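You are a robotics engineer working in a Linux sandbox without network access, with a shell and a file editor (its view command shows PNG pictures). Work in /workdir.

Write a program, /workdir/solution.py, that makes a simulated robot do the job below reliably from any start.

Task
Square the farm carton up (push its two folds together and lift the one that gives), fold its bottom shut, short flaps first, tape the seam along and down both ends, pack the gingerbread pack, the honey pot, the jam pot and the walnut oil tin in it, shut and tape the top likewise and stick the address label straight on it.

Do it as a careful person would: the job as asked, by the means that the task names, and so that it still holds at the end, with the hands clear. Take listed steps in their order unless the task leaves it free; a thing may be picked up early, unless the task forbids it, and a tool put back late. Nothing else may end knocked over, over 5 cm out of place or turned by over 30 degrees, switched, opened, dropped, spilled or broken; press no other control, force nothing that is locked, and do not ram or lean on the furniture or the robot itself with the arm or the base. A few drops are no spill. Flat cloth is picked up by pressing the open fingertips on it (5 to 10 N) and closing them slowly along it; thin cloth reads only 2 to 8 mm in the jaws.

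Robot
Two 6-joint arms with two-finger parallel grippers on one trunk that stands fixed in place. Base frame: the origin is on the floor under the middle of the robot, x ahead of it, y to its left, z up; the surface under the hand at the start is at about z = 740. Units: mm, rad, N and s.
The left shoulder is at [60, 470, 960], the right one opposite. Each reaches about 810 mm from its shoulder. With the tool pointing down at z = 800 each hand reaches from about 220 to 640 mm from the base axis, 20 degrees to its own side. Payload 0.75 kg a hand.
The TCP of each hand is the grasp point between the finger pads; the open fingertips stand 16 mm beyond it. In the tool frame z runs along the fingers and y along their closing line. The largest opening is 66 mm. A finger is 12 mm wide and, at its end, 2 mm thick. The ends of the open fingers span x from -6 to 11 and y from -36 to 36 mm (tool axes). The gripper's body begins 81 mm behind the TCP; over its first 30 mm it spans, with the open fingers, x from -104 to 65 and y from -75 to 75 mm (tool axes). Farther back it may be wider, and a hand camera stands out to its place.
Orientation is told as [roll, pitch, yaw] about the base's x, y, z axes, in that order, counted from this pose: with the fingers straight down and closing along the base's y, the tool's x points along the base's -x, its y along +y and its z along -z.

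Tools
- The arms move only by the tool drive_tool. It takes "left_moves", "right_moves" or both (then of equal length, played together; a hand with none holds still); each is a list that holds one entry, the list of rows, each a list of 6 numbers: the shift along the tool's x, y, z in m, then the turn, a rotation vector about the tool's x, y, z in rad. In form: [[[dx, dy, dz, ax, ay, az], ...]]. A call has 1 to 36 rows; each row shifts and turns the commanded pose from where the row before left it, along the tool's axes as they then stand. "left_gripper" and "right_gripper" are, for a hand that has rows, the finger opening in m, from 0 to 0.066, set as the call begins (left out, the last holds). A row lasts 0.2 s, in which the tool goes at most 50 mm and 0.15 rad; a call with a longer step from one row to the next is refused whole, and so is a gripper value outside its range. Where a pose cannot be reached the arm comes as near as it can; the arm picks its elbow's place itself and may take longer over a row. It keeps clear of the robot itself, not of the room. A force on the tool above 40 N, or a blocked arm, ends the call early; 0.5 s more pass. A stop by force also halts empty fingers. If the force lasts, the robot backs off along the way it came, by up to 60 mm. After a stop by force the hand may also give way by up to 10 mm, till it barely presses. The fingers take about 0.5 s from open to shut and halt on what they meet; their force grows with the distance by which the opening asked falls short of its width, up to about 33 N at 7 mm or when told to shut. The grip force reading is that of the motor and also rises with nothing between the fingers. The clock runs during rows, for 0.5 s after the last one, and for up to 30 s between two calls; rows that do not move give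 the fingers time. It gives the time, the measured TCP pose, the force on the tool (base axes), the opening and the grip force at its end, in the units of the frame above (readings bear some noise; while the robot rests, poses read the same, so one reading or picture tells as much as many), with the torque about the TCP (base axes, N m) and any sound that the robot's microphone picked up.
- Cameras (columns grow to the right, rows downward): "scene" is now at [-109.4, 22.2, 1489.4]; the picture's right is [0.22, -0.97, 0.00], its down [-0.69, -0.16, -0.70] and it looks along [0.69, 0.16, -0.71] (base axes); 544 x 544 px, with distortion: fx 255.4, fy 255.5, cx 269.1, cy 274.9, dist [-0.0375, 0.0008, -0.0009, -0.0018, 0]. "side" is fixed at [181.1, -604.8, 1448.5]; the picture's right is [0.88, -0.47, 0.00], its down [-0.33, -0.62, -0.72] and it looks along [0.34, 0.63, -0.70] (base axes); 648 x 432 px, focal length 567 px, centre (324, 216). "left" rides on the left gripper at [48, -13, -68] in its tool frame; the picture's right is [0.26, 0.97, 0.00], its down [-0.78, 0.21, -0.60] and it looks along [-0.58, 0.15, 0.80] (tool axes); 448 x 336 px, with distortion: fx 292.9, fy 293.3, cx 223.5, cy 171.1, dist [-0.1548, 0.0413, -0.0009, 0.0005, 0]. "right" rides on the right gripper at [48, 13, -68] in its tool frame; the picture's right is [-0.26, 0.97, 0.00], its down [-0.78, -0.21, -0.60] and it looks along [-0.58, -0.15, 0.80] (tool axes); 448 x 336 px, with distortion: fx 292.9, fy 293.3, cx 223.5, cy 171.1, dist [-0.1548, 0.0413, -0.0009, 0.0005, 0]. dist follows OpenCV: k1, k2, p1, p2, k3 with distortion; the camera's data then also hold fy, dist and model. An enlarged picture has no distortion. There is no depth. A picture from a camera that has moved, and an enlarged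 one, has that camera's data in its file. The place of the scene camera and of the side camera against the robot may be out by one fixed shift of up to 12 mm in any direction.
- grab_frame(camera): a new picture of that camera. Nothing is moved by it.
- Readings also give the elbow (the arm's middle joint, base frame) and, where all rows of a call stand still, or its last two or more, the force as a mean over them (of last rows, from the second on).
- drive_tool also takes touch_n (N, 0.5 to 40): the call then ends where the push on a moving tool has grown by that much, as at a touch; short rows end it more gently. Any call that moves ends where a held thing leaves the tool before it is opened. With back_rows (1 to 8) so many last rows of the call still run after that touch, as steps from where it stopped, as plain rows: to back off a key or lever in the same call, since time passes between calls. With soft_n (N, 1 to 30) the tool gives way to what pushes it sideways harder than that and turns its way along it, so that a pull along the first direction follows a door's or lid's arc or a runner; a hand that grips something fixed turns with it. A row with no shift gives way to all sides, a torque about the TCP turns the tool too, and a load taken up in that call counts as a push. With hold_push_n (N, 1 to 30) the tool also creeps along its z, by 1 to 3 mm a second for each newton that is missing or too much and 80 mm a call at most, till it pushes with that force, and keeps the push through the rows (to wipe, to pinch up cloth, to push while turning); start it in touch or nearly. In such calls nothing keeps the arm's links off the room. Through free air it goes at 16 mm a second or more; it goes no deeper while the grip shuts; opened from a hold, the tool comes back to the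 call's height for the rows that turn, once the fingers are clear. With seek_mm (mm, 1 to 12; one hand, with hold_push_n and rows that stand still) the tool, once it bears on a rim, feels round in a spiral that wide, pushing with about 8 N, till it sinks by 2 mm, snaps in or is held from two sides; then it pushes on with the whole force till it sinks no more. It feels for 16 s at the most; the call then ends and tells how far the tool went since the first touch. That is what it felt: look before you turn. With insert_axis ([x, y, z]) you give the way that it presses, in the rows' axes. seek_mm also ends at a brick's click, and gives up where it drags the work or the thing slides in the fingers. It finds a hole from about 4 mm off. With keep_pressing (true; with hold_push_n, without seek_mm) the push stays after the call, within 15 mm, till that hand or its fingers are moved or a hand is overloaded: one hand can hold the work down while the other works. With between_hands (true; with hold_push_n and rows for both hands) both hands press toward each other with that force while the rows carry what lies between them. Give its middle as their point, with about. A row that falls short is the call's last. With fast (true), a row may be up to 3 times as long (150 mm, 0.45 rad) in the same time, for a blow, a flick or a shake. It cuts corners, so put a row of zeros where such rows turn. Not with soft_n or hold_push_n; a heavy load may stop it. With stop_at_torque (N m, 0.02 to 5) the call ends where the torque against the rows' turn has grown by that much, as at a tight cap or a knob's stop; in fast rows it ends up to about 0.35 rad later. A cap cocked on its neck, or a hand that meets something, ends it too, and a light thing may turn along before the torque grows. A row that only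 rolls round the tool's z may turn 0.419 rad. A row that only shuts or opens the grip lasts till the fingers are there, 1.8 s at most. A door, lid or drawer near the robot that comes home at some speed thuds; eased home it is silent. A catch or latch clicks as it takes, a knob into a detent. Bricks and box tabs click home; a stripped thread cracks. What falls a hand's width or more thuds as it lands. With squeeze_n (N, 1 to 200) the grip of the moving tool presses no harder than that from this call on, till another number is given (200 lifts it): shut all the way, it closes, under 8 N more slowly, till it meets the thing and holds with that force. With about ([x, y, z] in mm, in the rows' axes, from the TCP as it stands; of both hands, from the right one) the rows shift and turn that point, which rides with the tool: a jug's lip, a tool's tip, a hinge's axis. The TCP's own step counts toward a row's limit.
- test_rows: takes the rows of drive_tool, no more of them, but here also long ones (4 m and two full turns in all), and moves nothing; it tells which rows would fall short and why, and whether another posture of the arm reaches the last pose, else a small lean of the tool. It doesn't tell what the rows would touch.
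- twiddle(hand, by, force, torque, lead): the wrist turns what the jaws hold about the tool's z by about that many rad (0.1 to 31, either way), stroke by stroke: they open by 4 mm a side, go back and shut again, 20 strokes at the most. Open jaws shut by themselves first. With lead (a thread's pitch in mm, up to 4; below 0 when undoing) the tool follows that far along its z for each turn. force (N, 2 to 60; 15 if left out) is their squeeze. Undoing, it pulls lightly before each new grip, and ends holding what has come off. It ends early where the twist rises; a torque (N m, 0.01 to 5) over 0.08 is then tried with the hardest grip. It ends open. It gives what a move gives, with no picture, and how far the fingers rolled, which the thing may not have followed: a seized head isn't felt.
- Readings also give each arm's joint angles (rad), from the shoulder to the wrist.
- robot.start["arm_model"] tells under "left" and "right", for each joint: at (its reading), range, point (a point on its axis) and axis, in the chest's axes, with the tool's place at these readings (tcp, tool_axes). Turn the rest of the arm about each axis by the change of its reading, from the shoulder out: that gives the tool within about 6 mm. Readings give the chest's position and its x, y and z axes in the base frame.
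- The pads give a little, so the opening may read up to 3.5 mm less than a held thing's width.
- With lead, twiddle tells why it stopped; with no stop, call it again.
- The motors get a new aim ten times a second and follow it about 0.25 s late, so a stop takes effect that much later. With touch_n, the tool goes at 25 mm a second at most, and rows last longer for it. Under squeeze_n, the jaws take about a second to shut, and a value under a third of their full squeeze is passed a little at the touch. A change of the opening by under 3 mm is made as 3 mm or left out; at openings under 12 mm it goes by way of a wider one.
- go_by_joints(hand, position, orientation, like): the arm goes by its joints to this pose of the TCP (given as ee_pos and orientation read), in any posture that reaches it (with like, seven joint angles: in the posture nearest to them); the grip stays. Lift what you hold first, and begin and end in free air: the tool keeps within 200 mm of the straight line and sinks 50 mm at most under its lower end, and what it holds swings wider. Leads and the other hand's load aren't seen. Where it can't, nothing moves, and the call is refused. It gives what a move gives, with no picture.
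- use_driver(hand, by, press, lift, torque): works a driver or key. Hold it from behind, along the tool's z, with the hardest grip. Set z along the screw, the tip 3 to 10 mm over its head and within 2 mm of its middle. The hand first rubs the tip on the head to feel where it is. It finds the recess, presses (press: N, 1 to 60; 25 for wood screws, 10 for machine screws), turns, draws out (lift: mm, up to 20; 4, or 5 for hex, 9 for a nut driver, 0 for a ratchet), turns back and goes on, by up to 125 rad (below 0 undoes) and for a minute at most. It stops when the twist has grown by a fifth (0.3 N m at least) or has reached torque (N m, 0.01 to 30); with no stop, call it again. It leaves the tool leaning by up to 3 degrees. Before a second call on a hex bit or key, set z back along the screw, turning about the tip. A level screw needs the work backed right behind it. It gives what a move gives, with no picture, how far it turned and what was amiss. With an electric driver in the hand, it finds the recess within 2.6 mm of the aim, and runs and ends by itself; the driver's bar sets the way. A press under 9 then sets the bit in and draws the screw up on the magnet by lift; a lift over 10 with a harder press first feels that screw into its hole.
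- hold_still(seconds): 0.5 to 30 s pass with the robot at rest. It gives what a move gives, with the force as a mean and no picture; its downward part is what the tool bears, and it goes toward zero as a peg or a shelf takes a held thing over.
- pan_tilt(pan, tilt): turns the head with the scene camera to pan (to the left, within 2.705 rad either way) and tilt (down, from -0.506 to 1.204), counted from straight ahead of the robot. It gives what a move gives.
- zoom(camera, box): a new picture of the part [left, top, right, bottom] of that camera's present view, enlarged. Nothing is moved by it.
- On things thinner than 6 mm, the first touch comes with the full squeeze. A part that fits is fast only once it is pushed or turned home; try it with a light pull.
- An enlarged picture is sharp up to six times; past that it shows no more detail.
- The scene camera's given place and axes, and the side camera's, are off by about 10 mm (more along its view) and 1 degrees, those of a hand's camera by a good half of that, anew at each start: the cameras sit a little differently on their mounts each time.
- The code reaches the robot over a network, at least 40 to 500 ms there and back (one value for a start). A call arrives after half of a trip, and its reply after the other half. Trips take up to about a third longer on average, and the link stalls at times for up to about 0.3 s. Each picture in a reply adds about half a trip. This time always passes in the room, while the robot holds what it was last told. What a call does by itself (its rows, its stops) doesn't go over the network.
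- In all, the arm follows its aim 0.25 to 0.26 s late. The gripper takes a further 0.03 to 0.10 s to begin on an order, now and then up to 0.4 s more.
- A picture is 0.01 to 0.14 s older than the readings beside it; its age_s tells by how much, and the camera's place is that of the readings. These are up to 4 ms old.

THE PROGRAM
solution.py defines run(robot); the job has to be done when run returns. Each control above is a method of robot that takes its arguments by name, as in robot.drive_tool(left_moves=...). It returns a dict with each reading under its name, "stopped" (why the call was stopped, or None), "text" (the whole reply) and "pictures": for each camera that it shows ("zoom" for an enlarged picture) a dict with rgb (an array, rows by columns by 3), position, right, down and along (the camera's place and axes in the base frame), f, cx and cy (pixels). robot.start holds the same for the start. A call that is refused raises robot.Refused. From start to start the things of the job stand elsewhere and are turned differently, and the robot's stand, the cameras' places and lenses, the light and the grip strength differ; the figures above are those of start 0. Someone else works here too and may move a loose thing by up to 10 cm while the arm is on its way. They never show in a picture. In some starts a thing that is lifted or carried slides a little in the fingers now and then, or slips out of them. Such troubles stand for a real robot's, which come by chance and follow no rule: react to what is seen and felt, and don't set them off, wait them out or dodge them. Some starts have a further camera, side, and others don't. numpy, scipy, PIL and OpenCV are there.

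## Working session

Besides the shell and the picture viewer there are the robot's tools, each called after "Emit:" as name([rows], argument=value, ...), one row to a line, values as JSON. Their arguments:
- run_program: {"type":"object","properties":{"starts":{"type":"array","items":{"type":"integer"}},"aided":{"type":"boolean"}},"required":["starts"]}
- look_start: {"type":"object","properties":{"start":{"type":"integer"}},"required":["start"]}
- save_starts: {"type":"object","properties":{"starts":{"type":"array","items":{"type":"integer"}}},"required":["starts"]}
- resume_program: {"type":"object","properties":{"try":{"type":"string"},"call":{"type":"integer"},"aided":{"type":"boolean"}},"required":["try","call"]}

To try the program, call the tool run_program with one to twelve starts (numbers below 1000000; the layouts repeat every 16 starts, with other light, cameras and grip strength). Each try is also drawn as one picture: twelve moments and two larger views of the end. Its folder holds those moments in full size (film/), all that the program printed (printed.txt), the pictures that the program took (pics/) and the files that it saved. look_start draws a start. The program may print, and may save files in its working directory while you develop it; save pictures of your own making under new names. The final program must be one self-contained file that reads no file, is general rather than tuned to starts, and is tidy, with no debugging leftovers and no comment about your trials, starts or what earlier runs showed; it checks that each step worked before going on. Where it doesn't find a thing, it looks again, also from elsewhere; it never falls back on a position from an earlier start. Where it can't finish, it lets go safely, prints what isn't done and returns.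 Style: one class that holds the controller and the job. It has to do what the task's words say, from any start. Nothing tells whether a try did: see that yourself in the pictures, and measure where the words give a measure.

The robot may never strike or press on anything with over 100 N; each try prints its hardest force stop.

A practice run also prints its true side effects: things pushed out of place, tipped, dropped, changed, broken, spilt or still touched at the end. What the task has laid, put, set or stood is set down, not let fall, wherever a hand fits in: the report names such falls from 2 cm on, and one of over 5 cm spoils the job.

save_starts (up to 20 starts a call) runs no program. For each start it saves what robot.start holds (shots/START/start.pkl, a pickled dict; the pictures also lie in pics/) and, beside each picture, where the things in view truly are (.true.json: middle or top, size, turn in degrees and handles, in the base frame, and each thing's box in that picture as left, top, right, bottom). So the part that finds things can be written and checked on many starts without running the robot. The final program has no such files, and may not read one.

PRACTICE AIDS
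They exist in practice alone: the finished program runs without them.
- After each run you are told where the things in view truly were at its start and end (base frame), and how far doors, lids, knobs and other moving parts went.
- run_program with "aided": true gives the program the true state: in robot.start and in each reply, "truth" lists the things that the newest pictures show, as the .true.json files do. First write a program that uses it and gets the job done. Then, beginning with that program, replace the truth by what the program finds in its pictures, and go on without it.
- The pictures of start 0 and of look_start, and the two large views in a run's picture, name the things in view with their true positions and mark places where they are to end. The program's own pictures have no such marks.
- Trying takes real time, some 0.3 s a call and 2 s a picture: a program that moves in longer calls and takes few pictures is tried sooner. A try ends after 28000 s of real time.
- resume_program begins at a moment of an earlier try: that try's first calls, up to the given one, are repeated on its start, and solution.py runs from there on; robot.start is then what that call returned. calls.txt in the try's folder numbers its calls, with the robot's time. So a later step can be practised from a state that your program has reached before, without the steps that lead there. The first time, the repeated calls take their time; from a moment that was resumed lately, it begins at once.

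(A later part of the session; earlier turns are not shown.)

Emit:
run_program(starts=[122,138,134,143,129,131,132,133], aided=true)

```text
start 122: the program ran to its end; ended at 903 s after 529 calls; force stops 0; side effects: none; picture: runs/171_start122/film.png
truly, at the start (base frame, mm): farm carton middle [274.0, -55.0, 742.0], turned -68.0 degrees; gingerbread pack middle [279.0, 168.0, 761.0], turned 160.0 degrees; farm carton inside top [228.0, -74.0, 823.0], turned -68.0 degrees; honey pot middle [214.0, -417.0, 769.0], turned 2.0 degrees; jam pot middle [308.0, -416.0, 769.0], turned -97.0 degrees; walnut oil tin middle [340.0, 261.0, 774.0], turned 65.0 degrees; address label middle [539.0, 67.0, 815.0], turned -81.0 degrees; farm carton back wall middle [334.0, -203.0, 751.0], turned to 178.0 degrees (shut 90.0, open 0.0); farm carton back top flap middle [424.0, -166.0, 751.0], turned to 0.0 degrees (shut 90.0, open 0.0); farm carton back bottom flap middle [245.0, -239.0, 751.0], turned to 0.0 degrees (shut 90.0, open 0.0); farm carton left top flap middle [348.0, 8.0, 748.0], turned to 0.0 degrees (shut 90.0, open 0.0); farm carton left wall middle [262.0, -27.0, 748.0], turned to 2.0 degrees (shut 90.0, open 0.0); farm carton front top flap middle [363.0, -18.0, 742.0], turned to 0.0 degrees (shut 90.0, open 0.0); farm carton left bottom flap middle [177.0, -62.0, 748.0], turned to 0.0 degrees (shut 90.0, open 0.0); farm carton front bottom flap middle [185.0, -91.0, 742.0], turned to 0.0 degrees (shut 90.0, open 0.0); leaflet middle [678.0, -241.0, 873.0], turned -104.0 degrees
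truly, at the end (base frame, mm): farm carton middle [346.0, -192.0, 797.0], turned 171.0 degrees; gingerbread pack middle [419.0, -117.0, 768.0], turned -101.0 degrees; farm carton inside top [359.0, -111.0, 748.0], turned 171.0 degrees; jam pot middle [354.0, -140.0, 772.0], turned -91.0 degrees; walnut oil tin middle [296.0, -105.0, 782.0], turned -10.0 degrees; address label middle [361.0, -76.0, 855.0], turned -100.0 degrees; red tape gun middle [432.0, -586.0, 769.0], turned -9.0 degrees; farm carton front top flap middle [352.0, -152.0, 853.0], turned to 90.1 degrees (shut 90.0, open 0.0)
truly, parts that move: farm carton back wall turns from 90 (shut) to 0 (open) degrees: 178 at the start, 45.8 to 178 on the way, 90.8 at the end; farm carton back top flap turns from 90 (shut) to 0 (open) degrees: 0 at the start, -95.2 to 90.3 on the way, 90.2 at the end; farm carton back bottom flap turns from 90 (shut) to 0 (open) degrees: 0 at the start, -8.5 to 90.3 on the way, 90 at the end; farm carton left top flap turns from 90 (shut) to 0 (open) degrees: 0 at the start, 0 to 109.9 on the way, 89.9 at the end; farm carton left wall turns from 90 (shut) to 0 (open) degrees: 2 at the start, 2 to 134.2 on the way, 89.2 at the end; farm carton front top flap turns from 90 (shut) to 0 (open) degrees: 0 at the start, -96.3 to 90.3 on the way, 90.1 at the end; farm carton left bottom flap turns from 90 (shut) to 0 (open) degrees: 0 at the start, -0.2 to 114.3 on the way, 89.7 at the end; farm carton front bottom flap turns from 90 (shut) to 0 (open) degrees: 0 at the start, -9.4 to 90.3 on the way, 90 at the end
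== cal 60   pry 118 147 (341,-95,1) 8.8 True (11)
== squared 156 == folded 221  R(-125,0,-43)== taped 290 276:snap
 landing 251.0 == over 319 == packed 395  R(-125,7,-42)== taped2 470 456:snap  plan (-15, 30, 105)  label (0,-2) -0.7  label (-1,-3) -0.7 == label 527
     ft=90 ('(346,-192,797)', 171.0, 90)

start 138: the program ran to its end; ended at 915 s after 533 calls; force stops 0; side effects: none; picture: runs/171_start138/film.png
truly, at the start (base frame, mm): gingerbread pack middle [279.0, 168.0, 761.0], turned 160.0 degrees; farm carton inside top [228.0, -74.0, 823.0], turned -68.0 degrees; honey pot middle [214.0, -417.0, 769.0], turned 2.0 degrees; jam pot middle [308.0, -416.0, 769.0], turned -97.0 degrees; walnut oil tin middle [340.0, 261.0, 774.0], turned 65.0 degrees; address label middle [539.0, 67.0, 815.0], turned -81.0 degrees; farm carton left top flap middle [348.0, 8.0, 748.0], turned to 0.0 degrees (shut 90.0, open 0.0); farm carton front top flap middle [363.0, -18.0, 742.0], turned to 0.0 degrees (shut 90.0, open 0.0); farm carton left wall middle [262.0, -27.0, 748.0], turned to 2.0 degrees (shut 90.0, open 0.0); label feeder middle [572.0, 72.0, 777.0], turned -81.0 degrees; farm carton back wall middle [334.0, -203.0, 751.0], turned to 178.0 degrees (shut 90.0, open 0.0); farm carton left bottom flap middle [177.0, -62.0, 748.0], turned to 0.0 degrees (shut 90.0, open 0.0); farm carton back bottom flap middle [245.0, -239.0, 751.0], turned to 0.0 degrees (shut 90.0, open 0.0); farm carton back top flap middle [424.0, -166.0, 751.0], turned to 0.0 degrees (shut 90.0, open 0.0); farm carton front bottom flap middle [185.0, -91.0, 742.0], turned to 0.0 degrees (shut 90.0, open 0.0); leaflet middle [678.0, -241.0, 873.0], turned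 -104.0 degrees
truly, at the end (base frame, mm): farm carton middle [353.0, -190.0, 797.0], turned 169.0 degrees; gingerbread pack middle [429.0, -119.0, 768.0], turned -100.0 degrees; farm carton inside top [368.0, -109.0, 748.0], turned 169.0 degrees; honey pot middle [371.0, -81.0, 772.0], turned -98.0 degrees; jam pot middle [362.0, -140.0, 772.0], turned -92.0 degrees; walnut oil tin middle [304.0, -99.0, 782.0], turned -11.0 degrees; address label middle [370.0, -72.0, 855.0], turned -102.0 degrees; red tape gun middle [431.0, -589.0, 769.0], turned -15.0 degrees; farm carton front top flap middle [360.0, -150.0, 853.0], turned to 89.9 degrees (shut 90.0, open 0.0)
truly, parts that move: farm carton left top flap turns from 90 (shut) to 0 (open) degrees: 0 at the start, 0 to 113.1 on the way, 90 at the end; farm carton front top flap turns from 90 (shut) to 0 (open) degrees: 0 at the start, -98.7 to 90.3 on the way, 89.9 at the end; farm carton left wall turns from 90 (shut) to 0 (open) degrees: 2 at the start, 2 to 134.3 on the way, 87.9 at the end; farm carton back wall turns from 90 (shut) to 0 (open) degrees: 178 at the start, 45.7 to 178 on the way, 92.1 at the end; farm carton left bottom flap turns from 90 (shut) to 0 (open) degrees: 0 at the start, 0 to 116 on the way, 89.7 at the end; farm carton back bottom flap turns from 90 (shut) to 0 (open) degrees: 0 at the start, -10.1 to 90.3 on the way, 90 at the end; farm carton back top flap turns from 90 (shut) to 0 (open) degrees: 0 at the start, -97.7 to 90.3 on the way, 90.3 at the end; farm carton front bottom flap turns from 90 (shut) to 0 (open) degrees: 0 at the start, -9.3 to 90.3 on the way, 90 at the end
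== cal 60   pry 116 143 (351,-97,0) 8.8 True (14)
== squared 152 == folded 217  R(-127,-6,-47)== taped 289 275:snap
 landing 251.0 == over 318 == packed 394  R(-120,-1,-37)== taped2 474 458:snapr 460:snap  plan (-15, 30, 105)  label (-1,1) -1.1  label (-1,2) -1.2 == label 531
     ft=90 None

start 134: the program ran to its end; ended at 902 s after 513 calls; force stops 0; side effects: none; picture: runs/171_start134/film.png
truly, at the start (base frame, mm): gingerbread pack middle [251.0, 327.0, 761.0], turned -13.0 degrees; farm carton inside top [290.0, 88.0, 823.0], turned -99.0 degrees; honey pot middle [218.0, -236.0, 769.0], turned 55.0 degrees; jam pot middle [384.0, -225.0, 769.0], turned -70.0 degrees; walnut oil tin middle [313.0, 449.0, 774.0], turned -149.0 degrees; address label middle [383.0, 306.0, 815.0], turned -75.0 degrees; farm carton back wall middle [314.0, -78.0, 751.0], turned to 178.0 degrees (shut 90.0, open 0.0); label feeder middle [415.0, 315.0, 777.0], turned -75.0 degrees; farm carton left wall middle [344.0, 110.0, 748.0], turned to 2.0 degrees (shut 90.0, open 0.0); farm carton back top flap middle [409.0, -93.0, 751.0], turned to 0.0 degrees (shut 90.0, open 0.0); farm carton front top flap middle [434.0, 65.0, 742.0], turned to 0.0 degrees (shut 90.0, open 0.0); farm carton left top flap middle [435.0, 95.0, 748.0], turned to 0.0 degrees (shut 90.0, open 0.0); farm carton back bottom flap middle [219.0, -62.0, 751.0], turned to 0.0 degrees (shut 90.0, open 0.0); farm carton front bottom flap middle [244.0, 95.0, 742.0], turned to 0.0 degrees (shut 90.0, open 0.0); farm carton left bottom flap middle [252.0, 125.0, 748.0], turned to 0.0 degrees (shut 90.0, open 0.0); leaflet middle [626.0, 26.0, 873.0], turned -83.0 degrees
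truly, at the end (base frame, mm): farm carton middle [345.0, -82.0, 797.0], turned 171.0 degrees; gingerbread pack middle [420.0, -10.0, 768.0], turned 81.0 degrees; farm carton inside top [359.0, -2.0, 748.0], turned 171.0 degrees; honey pot middle [361.0, 27.0, 772.0], turned 61.0 degrees; jam pot middle [352.0, -32.0, 772.0], turned -79.0 degrees; walnut oil tin middle [295.0, 9.0, 782.0], turned 172.0 degrees; address label middle [363.0, 34.0, 855.0], turned -100.0 degrees; red tape gun middle [400.0, -381.0, 769.0], turned 9.0 degrees; label feeder middle [415.0, 314.0, 777.0], turned -75.0 degrees
truly, parts that move: farm carton back wall turns from 90 (shut) to 0 (open) degrees: 178 at the start, 46.6 to 178 on the way, 92.1 at the end; farm carton left wall turns from 90 (shut) to 0 (open) degrees: 2 at the start, 2 to 133.4 on the way, 87.9 at the end; farm carton back top flap turns from 90 (shut) to 0 (open) degrees: 0 at the start, -101.1 to 90.3 on the way, 90.3 at the end; farm carton front top flap turns from 90 (shut) to 0 (open) degrees: 0 at the start, -100.5 to 90.3 on the way, 90 at the end; farm carton left top flap turns from 90 (shut) to 0 (open) degrees: 0 at the start, 0 to 116.1 on the way, 90 at the end; farm carton back bottom flap turns from 90 (shut) to 0 (open) degrees: 0 at the start, -11.9 to 90.3 on the way, 90 at the end; farm carton front bottom flap turns from 90 (shut) to 0 (open) degrees: 0 at the start, -8.9 to 90.3 on the way, 90 at the end; farm carton left bottom flap turns from 90 (shut) to 0 (open) degrees: 0 at the start, -0.2 to 116.9 on the way, 89.7 at the end
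== cal 60   pry 114 137 (320,21,-4) 8.8 True (15)
== squared 146 == folded 211  R(-119,-16,-34)== taped 285 271:snap
== over 312 == packed 388  R(-126,5,-41)== taped2 464 448:snapr 450:snap  plan (-45, 30, 0)  label (5,0) -1.4  label (5,1) -2.1 == label 511
      ('(345,-82,797)', 171.0, 90)

start 143: the program ran to its end; ended at 997 s after 544 calls; force stops 0; side effects: none; picture: runs/171_start143/film.png
truly, at the start (base frame, mm): farm carton middle [333.0, 18.0, 742.0], turned -95.0 degrees; gingerbread pack middle [268.0, 350.0, 761.0], turned -80.0 degrees; farm carton inside top [283.0, 22.0, 823.0], turned -95.0 degrees; honey pot middle [379.0, -346.0, 769.0], turned -155.0 degrees; jam pot middle [284.0, -328.0, 769.0], turned 17.0 degrees; walnut oil tin middle [287.0, 206.0, 774.0], turned -134.0 degrees; address label middle [475.0, 212.0, 815.0], turned -90.0 degrees; farm carton back wall middle [319.0, -141.0, 751.0], turned to 178.0 degrees (shut 90.0, open 0.0); farm carton back top flap middle [415.0, -150.0, 751.0], turned to 0.0 degrees (shut 90.0, open 0.0); farm carton back bottom flap middle [223.0, -133.0, 751.0], turned to 0.0 degrees (shut 90.0, open 0.0); farm carton left wall middle [336.0, 48.0, 748.0], turned to 2.0 degrees (shut 90.0, open 0.0); farm carton front top flap middle [429.0, 9.0, 742.0], turned to 0.0 degrees (shut 90.0, open 0.0); farm carton left top flap middle [428.0, 40.0, 748.0], turned to 0.0 degrees (shut 90.0, open 0.0); farm carton front bottom flap middle [237.0, 27.0, 742.0], turned to 0.0 degrees (shut 90.0, open 0.0); farm carton left bottom flap middle [243.0, 56.0, 748.0], turned to 0.0 degrees (shut 90.0, open 0.0); leaflet middle [626.0, -113.0, 873.0], turned -83.0 degrees
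truly, at the end (base frame, mm): farm carton middle [346.0, -90.0, 797.0], turned 172.0 degrees; gingerbread pack middle [416.0, -17.0, 768.0], turned -99.0 degrees; farm carton inside top [357.0, -9.0, 748.0], turned 172.0 degrees; honey pot middle [362.0, 19.0, 772.0], turned -116.0 degrees; jam pot middle [353.0, -40.0, 772.0], turned 24.0 degrees; walnut oil tin middle [297.0, -1.0, 782.0], turned 172.0 degrees; address label middle [363.0, 25.0, 855.0], turned -99.0 degrees; red tape gun middle [471.0, -471.0, 769.0], turned -10.0 degrees
truly, parts that move: farm carton back wall turns from 90 (shut) to 0 (open) degrees: 178 at the start, 46 to 178 on the way, 91.3 at the end; farm carton back top flap turns from 90 (shut) to 0 (open) degrees: 0 at the start, -97.9 to 90.3 on the way, 90.3 at the end; farm carton back bottom flap turns from 90 (shut) to 0 (open) degrees: 0 at the start, -10.2 to 90.3 on the way, 90 at the end; farm carton left wall turns from 90 (shut) to 0 (open) degrees: 2 at the start, 2 to 134 on the way, 88.7 at the end; farm carton front top flap turns from 90 (shut) to 0 (open) degrees: 0 at the start, -98.5 to 90.3 on the way, 89.9 at the end; farm carton left top flap turns from 90 (shut) to 0 (open) degrees: 0 at the start, 0 to 110.9 on the way, 90 at the end; farm carton front bottom flap turns from 90 (shut) to 0 (open) degrees: 0 at the start, -9.3 to 90.3 on the way, 90 at the end; farm carton left bottom flap turns from 90 (shut) to 0 (open) degrees: 0 at the start, 0 to 115.1 on the way, 89.7 at the end
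== cal 60   pry 132 157 (316,-13,5) 8.8 True (17)
== squared 166 == folded 231  R(-125,-14,-42)== taped 304 290:snap
 landing 263.0 == over 332 == packed 408  g474(-189,-10)(13,-8) R(-125,5,-42)== taped2 495 481:snap  plan (-15, 30, 0)  label (3,-1) -1.6  label (2,-1) -1.1 == label 542
      ('(346,-90,797)', 172.0, 90)

start 129: the program ran to its end; ended at 909 s after 525 calls; force stops 0; side effects: none; picture: runs/171_start129/film.png
truly, at the start (base frame, mm): farm carton middle [450.0, -90.0, 742.0], turned -90.0 degrees; gingerbread pack middle [327.0, 157.0, 761.0], turned 119.0 degrees; farm carton inside top [400.0, -90.0, 823.0], turned -90.0 degrees; honey pot middle [379.0, -433.0, 769.0], turned -105.0 degrees; jam pot middle [498.0, -404.0, 769.0], turned 65.0 degrees; walnut oil tin middle [377.0, 294.0, 774.0], turned -36.0 degrees; address label middle [548.0, 150.0, 815.0], turned -90.0 degrees; farm carton right wall middle [450.0, -280.0, 745.0], turned to 2.0 degrees (shut 90.0, open 0.0); farm carton back wall middle [450.0, -250.0, 751.0], turned to 178.0 degrees (shut 90.0, open 0.0); farm carton right top flap middle [542.0, -280.0, 745.0], turned to -0.0 degrees (shut 90.0, open 0.0); farm carton back top flap middle [546.0, -250.0, 751.0], turned to 0.0 degrees (shut 90.0, open 0.0); farm carton left bottom flap middle [358.0, -60.0, 748.0], turned to 0.0 degrees (shut 90.0, open 0.0); farm carton right bottom flap middle [358.0, -280.0, 745.0], turned to -0.0 degrees (shut 90.0, open 0.0); farm carton back bottom flap middle [354.0, -250.0, 751.0], turned to 0.0 degrees (shut 90.0, open 0.0); farm carton left wall middle [450.0, -60.0, 748.0], turned to 2.0 degrees (shut 90.0, open 0.0); farm carton front bottom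 flap middle [354.0, -90.0, 742.0], turned to 0.0 degrees (shut 90.0, open 0.0)
truly, at the end (base frame, mm): farm carton middle [344.0, -87.0, 797.0], turned 171.0 degrees; gingerbread pack middle [412.0, -15.0, 768.0], turned 80.0 degrees; farm carton inside top [356.0, -6.0, 748.0], turned 171.0 degrees; honey pot middle [357.0, 23.0, 772.0], turned -96.0 degrees; jam pot middle [349.0, -38.0, 772.0], turned 71.0 degrees; walnut oil tin middle [289.0, 4.0, 782.0], turned -9.0 degrees; address label middle [358.0, 32.0, 855.0], turned -98.0 degrees; red tape gun middle [474.0, -560.0, 769.0], turned 4.0 degrees
truly, parts that move: farm carton right wall turns from 90 (shut) to 0 (open) degrees: 2 at the start, 2 to 131.8 on the way, 88 at the end; farm carton back wall turns from 90 (shut) to 0 (open) degrees: 178 at the start, 48.2 to 178 on the way, 92 at the end; farm carton right top flap turns from 90 (shut) to 0 (open) degrees: -0 at the start, -1 to 114.4 on the way, 90 at the end; farm carton back top flap turns from 90 (shut) to 0 (open) degrees: 0 at the start, -97.7 to 90.3 on the way, 90.3 at the end; farm carton left bottom flap turns from 90 (shut) to 0 (open) degrees: 0 at the start, -0.2 to 112.9 on the way, 89.7 at the end; farm carton right bottom flap turns from 90 (shut) to 0 (open) degrees: -0 at the start, -0.6 to 115.4 on the way, 89.7 at the end; farm carton back bottom flap turns from 90 (shut) to 0 (open) degrees: 0 at the start, -14.2 to 90.3 on the way, 90 at the end; farm carton left wall turns from 90 (shut) to 0 (open) degrees: 2 at the start, 2 to 131.8 on the way, 88 at the end
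== cal 60   pry 119 151 (388,-56,5) 8.8 True (9)
== squared 160 == folded 225  R(-115,2,-30)== taped 294 280:snap
== over 321 == packed 397  R(-137,3,-57)== taped2 476 462:snap  plan (-15, 30, 0)  label (5,-1) 0.9  label (5,-1) 1.1 == label 523
      ('(344,-87,797)', 171.0, 90)

start 131: the program ran to its end; ended at 1145 s after 655 calls; force stops 0; side effects: fp loaf broken; picture: runs/171_start131/film.png
truly, at the start (base frame, mm): gingerbread pack middle [309.0, 289.0, 761.0], turned -1.0 degrees; farm carton inside top [437.0, -22.0, 823.0], turned -173.0 degrees; honey pot middle [239.0, -318.0, 769.0], turned 131.0 degrees; jam pot middle [433.0, -260.0, 769.0], turned -171.0 degrees; walnut oil tin middle [292.0, 142.0, 774.0], turned -47.0 degrees; address label middle [483.0, 212.0, 815.0], turned -63.0 degrees; label feeder middle [512.0, 227.0, 777.0], turned -63.0 degrees; farm carton left bottom flap middle [462.0, 24.0, 748.0], turned to 0.0 degrees (shut 90.0, open 0.0); farm carton front bottom flap middle [431.0, 24.0, 742.0], turned to 0.0 degrees (shut 90.0, open 0.0); farm carton back bottom flap middle [273.0, 4.0, 751.0], turned to 0.0 degrees (shut 90.0, open 0.0); farm carton back wall middle [285.0, -92.0, 751.0], turned to 178.0 degrees (shut 90.0, open 0.0); farm carton back top flap middle [297.0, -187.0, 751.0], turned to 0.0 degrees (shut 90.0, open 0.0); farm carton left wall middle [473.0, -68.0, 748.0], turned to 2.0 degrees (shut 90.0, open 0.0); farm carton front top flap middle [456.0, -167.0, 742.0], turned to 0.0 degrees (shut 90.0, open 0.0); farm carton left top flap middle [485.0, -160.0, 748.0], turned to 0.0 degrees (shut 90.0, open 0.0)
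truly, at the end (base frame, mm): farm carton middle [348.0, -90.0, 797.0], turned 170.0 degrees; gingerbread pack middle [414.0, -12.0, 765.0], turned -100.0 degrees; farm carton inside top [362.0, -9.0, 748.0], turned 170.0 degrees; honey pot middle [368.0, 20.0, 772.0], turned 138.0 degrees; jam pot middle [357.0, -40.0, 772.0], turned -167.0 degrees; walnut oil tin middle [299.0, 3.0, 782.0], turned -8.0 degrees; address label middle [364.0, 27.0, 855.0], turned -100.0 degrees; red tape gun middle [354.0, -495.0, 769.0], turned -8.0 degrees
truly, parts that move: farm carton left bottom flap turns from 90 (shut) to 0 (open) degrees: 0 at the start, 0 to 115.2 on the way, 89.7 at the end; farm carton front bottom flap turns from 90 (shut) to 0 (open) degrees: 0 at the start, -9.1 to 90.3 on the way, 90 at the end; farm carton back bottom flap turns from 90 (shut) to 0 (open) degrees: 0 at the start, -8.7 to 90.3 on the way, 90 at the end; farm carton back wall turns from 90 (shut) to 0 (open) degrees: 178 at the start, 46.4 to 178 on the way, 92 at the end; farm carton back top flap turns from 90 (shut) to 0 (open) degrees: 0 at the start, -98.7 to 90.3 on the way, 90.3 at the end; farm carton left wall turns from 90 (shut) to 0 (open) degrees: 2 at the start, 2 to 133.6 on the way, 88 at the end; farm carton front top flap turns from 90 (shut) to 0 (open) degrees: 0 at the start, -98.5 to 90.3 on the way, 89.9 at the end; farm carton left top flap turns from 90 (shut) to 0 (open) degrees: 0 at the start, -0.2 to 113 on the way, 90 at the end
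== cal 60   pry 191 216 (314,0,4) 8.8 True (16)
== squared 225 == folded 290  R(-128,-7,-49)== taped 363 349:snap
== over 390   back_off 428 something is in the way
  back_off 475 something is in the way
== packed 526  R(-123,-1,-37)== taped2 606 592:snap  plan (-15, 30, 0)  label (0,-1) -1.2  label (0,0) -1.2 == label 653
      ('(348,-90,797)', 170.0, 90)

start 132: the program ran to its end; ended at 1389 s after 693 calls; force stops 0; side effects: none; picture: runs/171_start132/film.png
truly, at the start (base frame, mm): farm carton middle [353.0, 99.0, 742.0], turned -107.0 degrees; gingerbread pack middle [310.0, 414.0, 761.0], turned 126.0 degrees; farm carton inside top [306.0, 114.0, 823.0], turned -107.0 degrees; honey pot middle [361.0, -263.0, 769.0], turned 77.0 degrees; jam pot middle [251.0, -282.0, 769.0], turned -79.0 degrees; walnut oil tin middle [342.0, 295.0, 774.0], turned 13.0 degrees; address label middle [539.0, 184.0, 815.0], turned -72.0 degrees; farm carton back wall middle [305.0, -53.0, 751.0], turned to 178.0 degrees (shut 90.0, open 0.0); farm carton back top flap middle [397.0, -82.0, 751.0], turned to 0.0 degrees (shut 90.0, open 0.0); farm carton right wall middle [296.0, -82.0, 745.0], turned to 2.0 degrees (shut 90.0, open 0.0); farm carton back bottom flap middle [213.0, -24.0, 751.0], turned to 0.0 degrees (shut 90.0, open 0.0); farm carton front top flap middle [445.0, 70.0, 742.0], turned to 0.0 degrees (shut 90.0, open 0.0); farm carton left wall middle [362.0, 128.0, 748.0], turned to 2.0 degrees (shut 90.0, open 0.0); farm carton left top flap middle [450.0, 100.0, 748.0], turned to 0.0 degrees (shut 90.0, open 0.0); farm carton front bottom flap middle [261.0, 128.0, 742.0], turned to 0.0 degrees (shut 90.0, open 0.0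); farm carton left bottom flap middle [274.0, 156.0, 748.0], turned to 0.0 degrees (shut 90.0, open 0.0)
truly, at the end (base frame, mm): farm carton middle [340.0, -88.0, 797.0], turned 172.0 degrees; gingerbread pack middle [413.0, -17.0, 768.0], turned 83.0 degrees; farm carton inside top [352.0, -7.0, 748.0], turned 172.0 degrees; jam pot middle [347.0, -40.0, 772.0], turned -70.0 degrees; walnut oil tin middle [289.0, 1.0, 782.0], turned -9.0 degrees; address label middle [355.0, 30.0, 855.0], turned -98.0 degrees; red tape gun middle [412.0, -440.0, 769.0], turned 2.0 degrees
truly, parts that move: farm carton back wall turns from 90 (shut) to 0 (open) degrees: 178 at the start, 45.3 to 178 on the way, 92.1 at the end; farm carton back top flap turns from 90 (shut) to 0 (open) degrees: 0 at the start, -98.6 to 90.3 on the way, 90.3 at the end; farm carton right wall turns from 90 (shut) to 0 (open) degrees: 2 at the start, 2 to 134.7 on the way, 87.9 at the end; farm carton back bottom flap turns from 90 (shut) to 0 (open) degrees: 0 at the start, -11.1 to 90.3 on the way, 90 at the end; farm carton front top flap turns from 90 (shut) to 0 (open) degrees: 0 at the start, -102.1 to 90.3 on the way, 90 at the end; farm carton left wall turns from 90 (shut) to 0 (open) degrees: 2 at the start, 2 to 134.7 on the way, 87.9 at the end; farm carton left top flap turns from 90 (shut) to 0 (open) degrees: 0 at the start, 0 to 114.9 on the way, 90 at the end; farm carton front bottom flap turns from 90 (shut) to 0 (open) degrees: 0 at the start, -9.1 to 90.3 on the way, 90 at the end
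== cal 60   #71 square_up/make_room/move_aside/pick/pick STOPPED in row 7 (right hand): the held thing left the tool; the commanded pose is now the
  pry 126 156 (353,-9,0) 8.8 False (6)
  pry 158 184 (349,1,1) 9.6 True (15)
== squared 193 == folded 258  g287(-191,-10)(4,-1)  back_off 307 the tape doesn't take at the far end
  jump 319 tape gun (412,-441,4) (431,-432,5)
 g352(-199,-5)(1,-4)  back_off 370 the tape doesn't take at the far end
 g375(-190,-11)(-15,-2)  jump 381 tape gun (412,-441,4) (432,-425,1)
 R(-130,-9,-49)  jump 454 tape gun (412,-441,4) (432,-442,1)
== taped 458 296:rsnap 305:snapr 309:snap 360:snap 444:snap
== over 485 == packed 561  g599(-191,-10)(5,1) R(-126,1,-44)== taped2 644 630:snap  plan (-15, 30, 0)  label (2,0) -0.5  label (1,0) -0.4 == label 691
      ('(340,-88,797)', 172.0, 90)

start 133: the program ran to its end; ended at 894 s after 522 calls; force stops 0; side effects: none; picture: runs/171_start133/film.png
truly, at the start (base frame, mm): farm carton middle [435.0, -48.0, 742.0], turned -94.0 degrees; gingerbread pack middle [317.0, 349.0, 761.0], turned 128.0 degrees; farm carton inside top [385.0, -45.0, 823.0], turned -94.0 degrees; honey pot middle [341.0, -358.0, 769.0], turned 92.0 degrees; jam pot middle [490.0, -348.0, 769.0], turned -120.0 degrees; walnut oil tin middle [268.0, 179.0, 774.0], turned 74.0 degrees; address label middle [469.0, 261.0, 815.0], turned -82.0 degrees; farm carton left bottom flap middle [344.0, -12.0, 748.0], turned to 0.0 degrees (shut 90.0, open 0.0); farm carton front bottom flap middle [338.0, -42.0, 742.0], turned to 0.0 degrees (shut 90.0, open 0.0); farm carton left wall middle [436.0, -18.0, 748.0], turned to 2.0 degrees (shut 90.0, open 0.0); label feeder middle [502.0, 265.0, 777.0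], turned -82.0 degrees; farm carton back bottom flap middle [328.0, -201.0, 751.0], turned to 0.0 degrees (shut 90.0, open 0.0); farm carton left top flap middle [529.0, -24.0, 748.0], turned to 0.0 degrees (shut 90.0, open 0.0); farm carton right bottom flap middle [330.0, -232.0, 745.0], turned to -0.0 degrees (shut 90.0, open 0.0); farm carton back wall middle [424.0, -208.0, 751.0], turned to 178.0 degrees (shut 90.0, open 0.0); farm carton front top flap middle [531.0, -54.0, 742.0], turned to 0.0 degrees (shut 90.0, open 0.0)
truly, at the end (base frame, mm): farm carton middle [334.0, -85.0, 797.0], turned 171.0 degrees; gingerbread pack middle [403.0, -18.0, 768.0], turned 79.0 degrees; farm carton inside top [348.0, -4.0, 748.0], turned 171.0 degrees; honey pot middle [349.0, 23.0, 772.0], turned 98.0 degrees; jam pot middle [341.0, -36.0, 772.0], turned -111.0 degrees; walnut oil tin middle [283.0, 5.0, 782.0], turned -9.0 degrees; address label middle [352.0, 31.0, 855.0], turned -100.0 degrees; red tape gun middle [404.0, -519.0, 769.0], turned 8.0 degrees
truly, parts that move: farm carton left bottom flap turns from 90 (shut) to 0 (open) degrees: 0 at the start, 0 to 115.4 on the way, 89.7 at the end; farm carton front bottom flap turns from 90 (shut) to 0 (open) degrees: 0 at the start, -9.4 to 90.3 on the way, 90 at the end; farm carton left wall turns from 90 (shut) to 0 (open) degrees: 2 at the start, 2 to 133.7 on the way, 88.8 at the end; farm carton back bottom flap turns from 90 (shut) to 0 (open) degrees: 0 at the start, -8.9 to 90.3 on the way, 90 at the end; farm carton left top flap turns from 90 (shut) to 0 (open) degrees: 0 at the start, 0 to 112.8 on the way, 90 at the end; farm carton right bottom flap turns from 90 (shut) to 0 (open) degrees: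 -0 at the start, -0 to 117.4 on the way, 89.7 at the end; farm carton back wall turns from 90 (shut) to 0 (open) degrees: 178 at the start, 46.3 to 178 on the way, 91.2 at the end; farm carton front top flap turns from 90 (shut) to 0 (open) degrees: 0 at the start, -98.4 to 90.3 on the way, 90.1 at the end
== cal 60   pry 119 147 (403,-28,-5) 8.8 True (8)
== squared 156 == folded 221  R(-122,-6,-38)== taped 291 277:snap
== over 318 == packed 394  R(-122,6,-35)== taped2 473 459:snap  plan (-15, 30, 0)  label (6,-2) -1.2  label (4,-2) -0.8 == label 520
      ('(334,-85,797)', 171.0, 90)
```

```bash
cd /workdir; dev/final; wc -l solution.py; cmp solution.py tmp/final_170.py; ls runs/171_start131; cat runs/171_start131/printed.txt | tail -60
```

```text
2100 solution.py
2100 solution.py
solution.py tmp/final_170.py differ: byte 72927, line 1394
calls.txt
film
film.png
forces.pkl
marks.pkl
pics
printed.txt
snap_225_carton.pkl
snap_241_carton.pkl
snap_253_carton.pkl
snap_265_carton.pkl
snap_285_carton.pkl
snap_290_carton.pkl
snap_305_carton.pkl
snap_316_gun.pkl
snap_319_gun.pkl
snap_325_gun.pkl
snap_339_gun.pkl
snap_346_gun.pkl
snap_353_gun.pkl
snap_362_carton.pkl
snap_374_carton.pkl
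snap_390_carton.pkl
snap_398_carton.pkl
snap_415_carton.pkl
snap_444_carton.pkl
snap_462_carton.pkl
snap_491_carton.pkl
snap_509_carton.pkl
snap_526_carton.pkl
snap_540_carton.pkl
snap_550_carton.pkl
snap_561_gun.pkl
snap_564_gun.pkl
snap_569_gun.pkl
snap_581_gun.pkl
snap_589_gun.pkl
snap_596_gun.pkl
snap_605_carton.pkl
solution.py
== cal 60   pry 191 216 (314,0,4) 8.8 True (16)
== squared 225 == folded 290  R(-128,-7,-49)== taped 363 349:snap
== over 390   back_off 428 something is in the way
  back_off 475 something is in the way
== packed 526  R(-123,-1,-37)== taped2 606 592:snap  plan (-15, 30, 0)  label (0,-1) -1.2  label (0,0) -1.2 == label 653
      ('(348,-90,797)', 170.0, 90)
```

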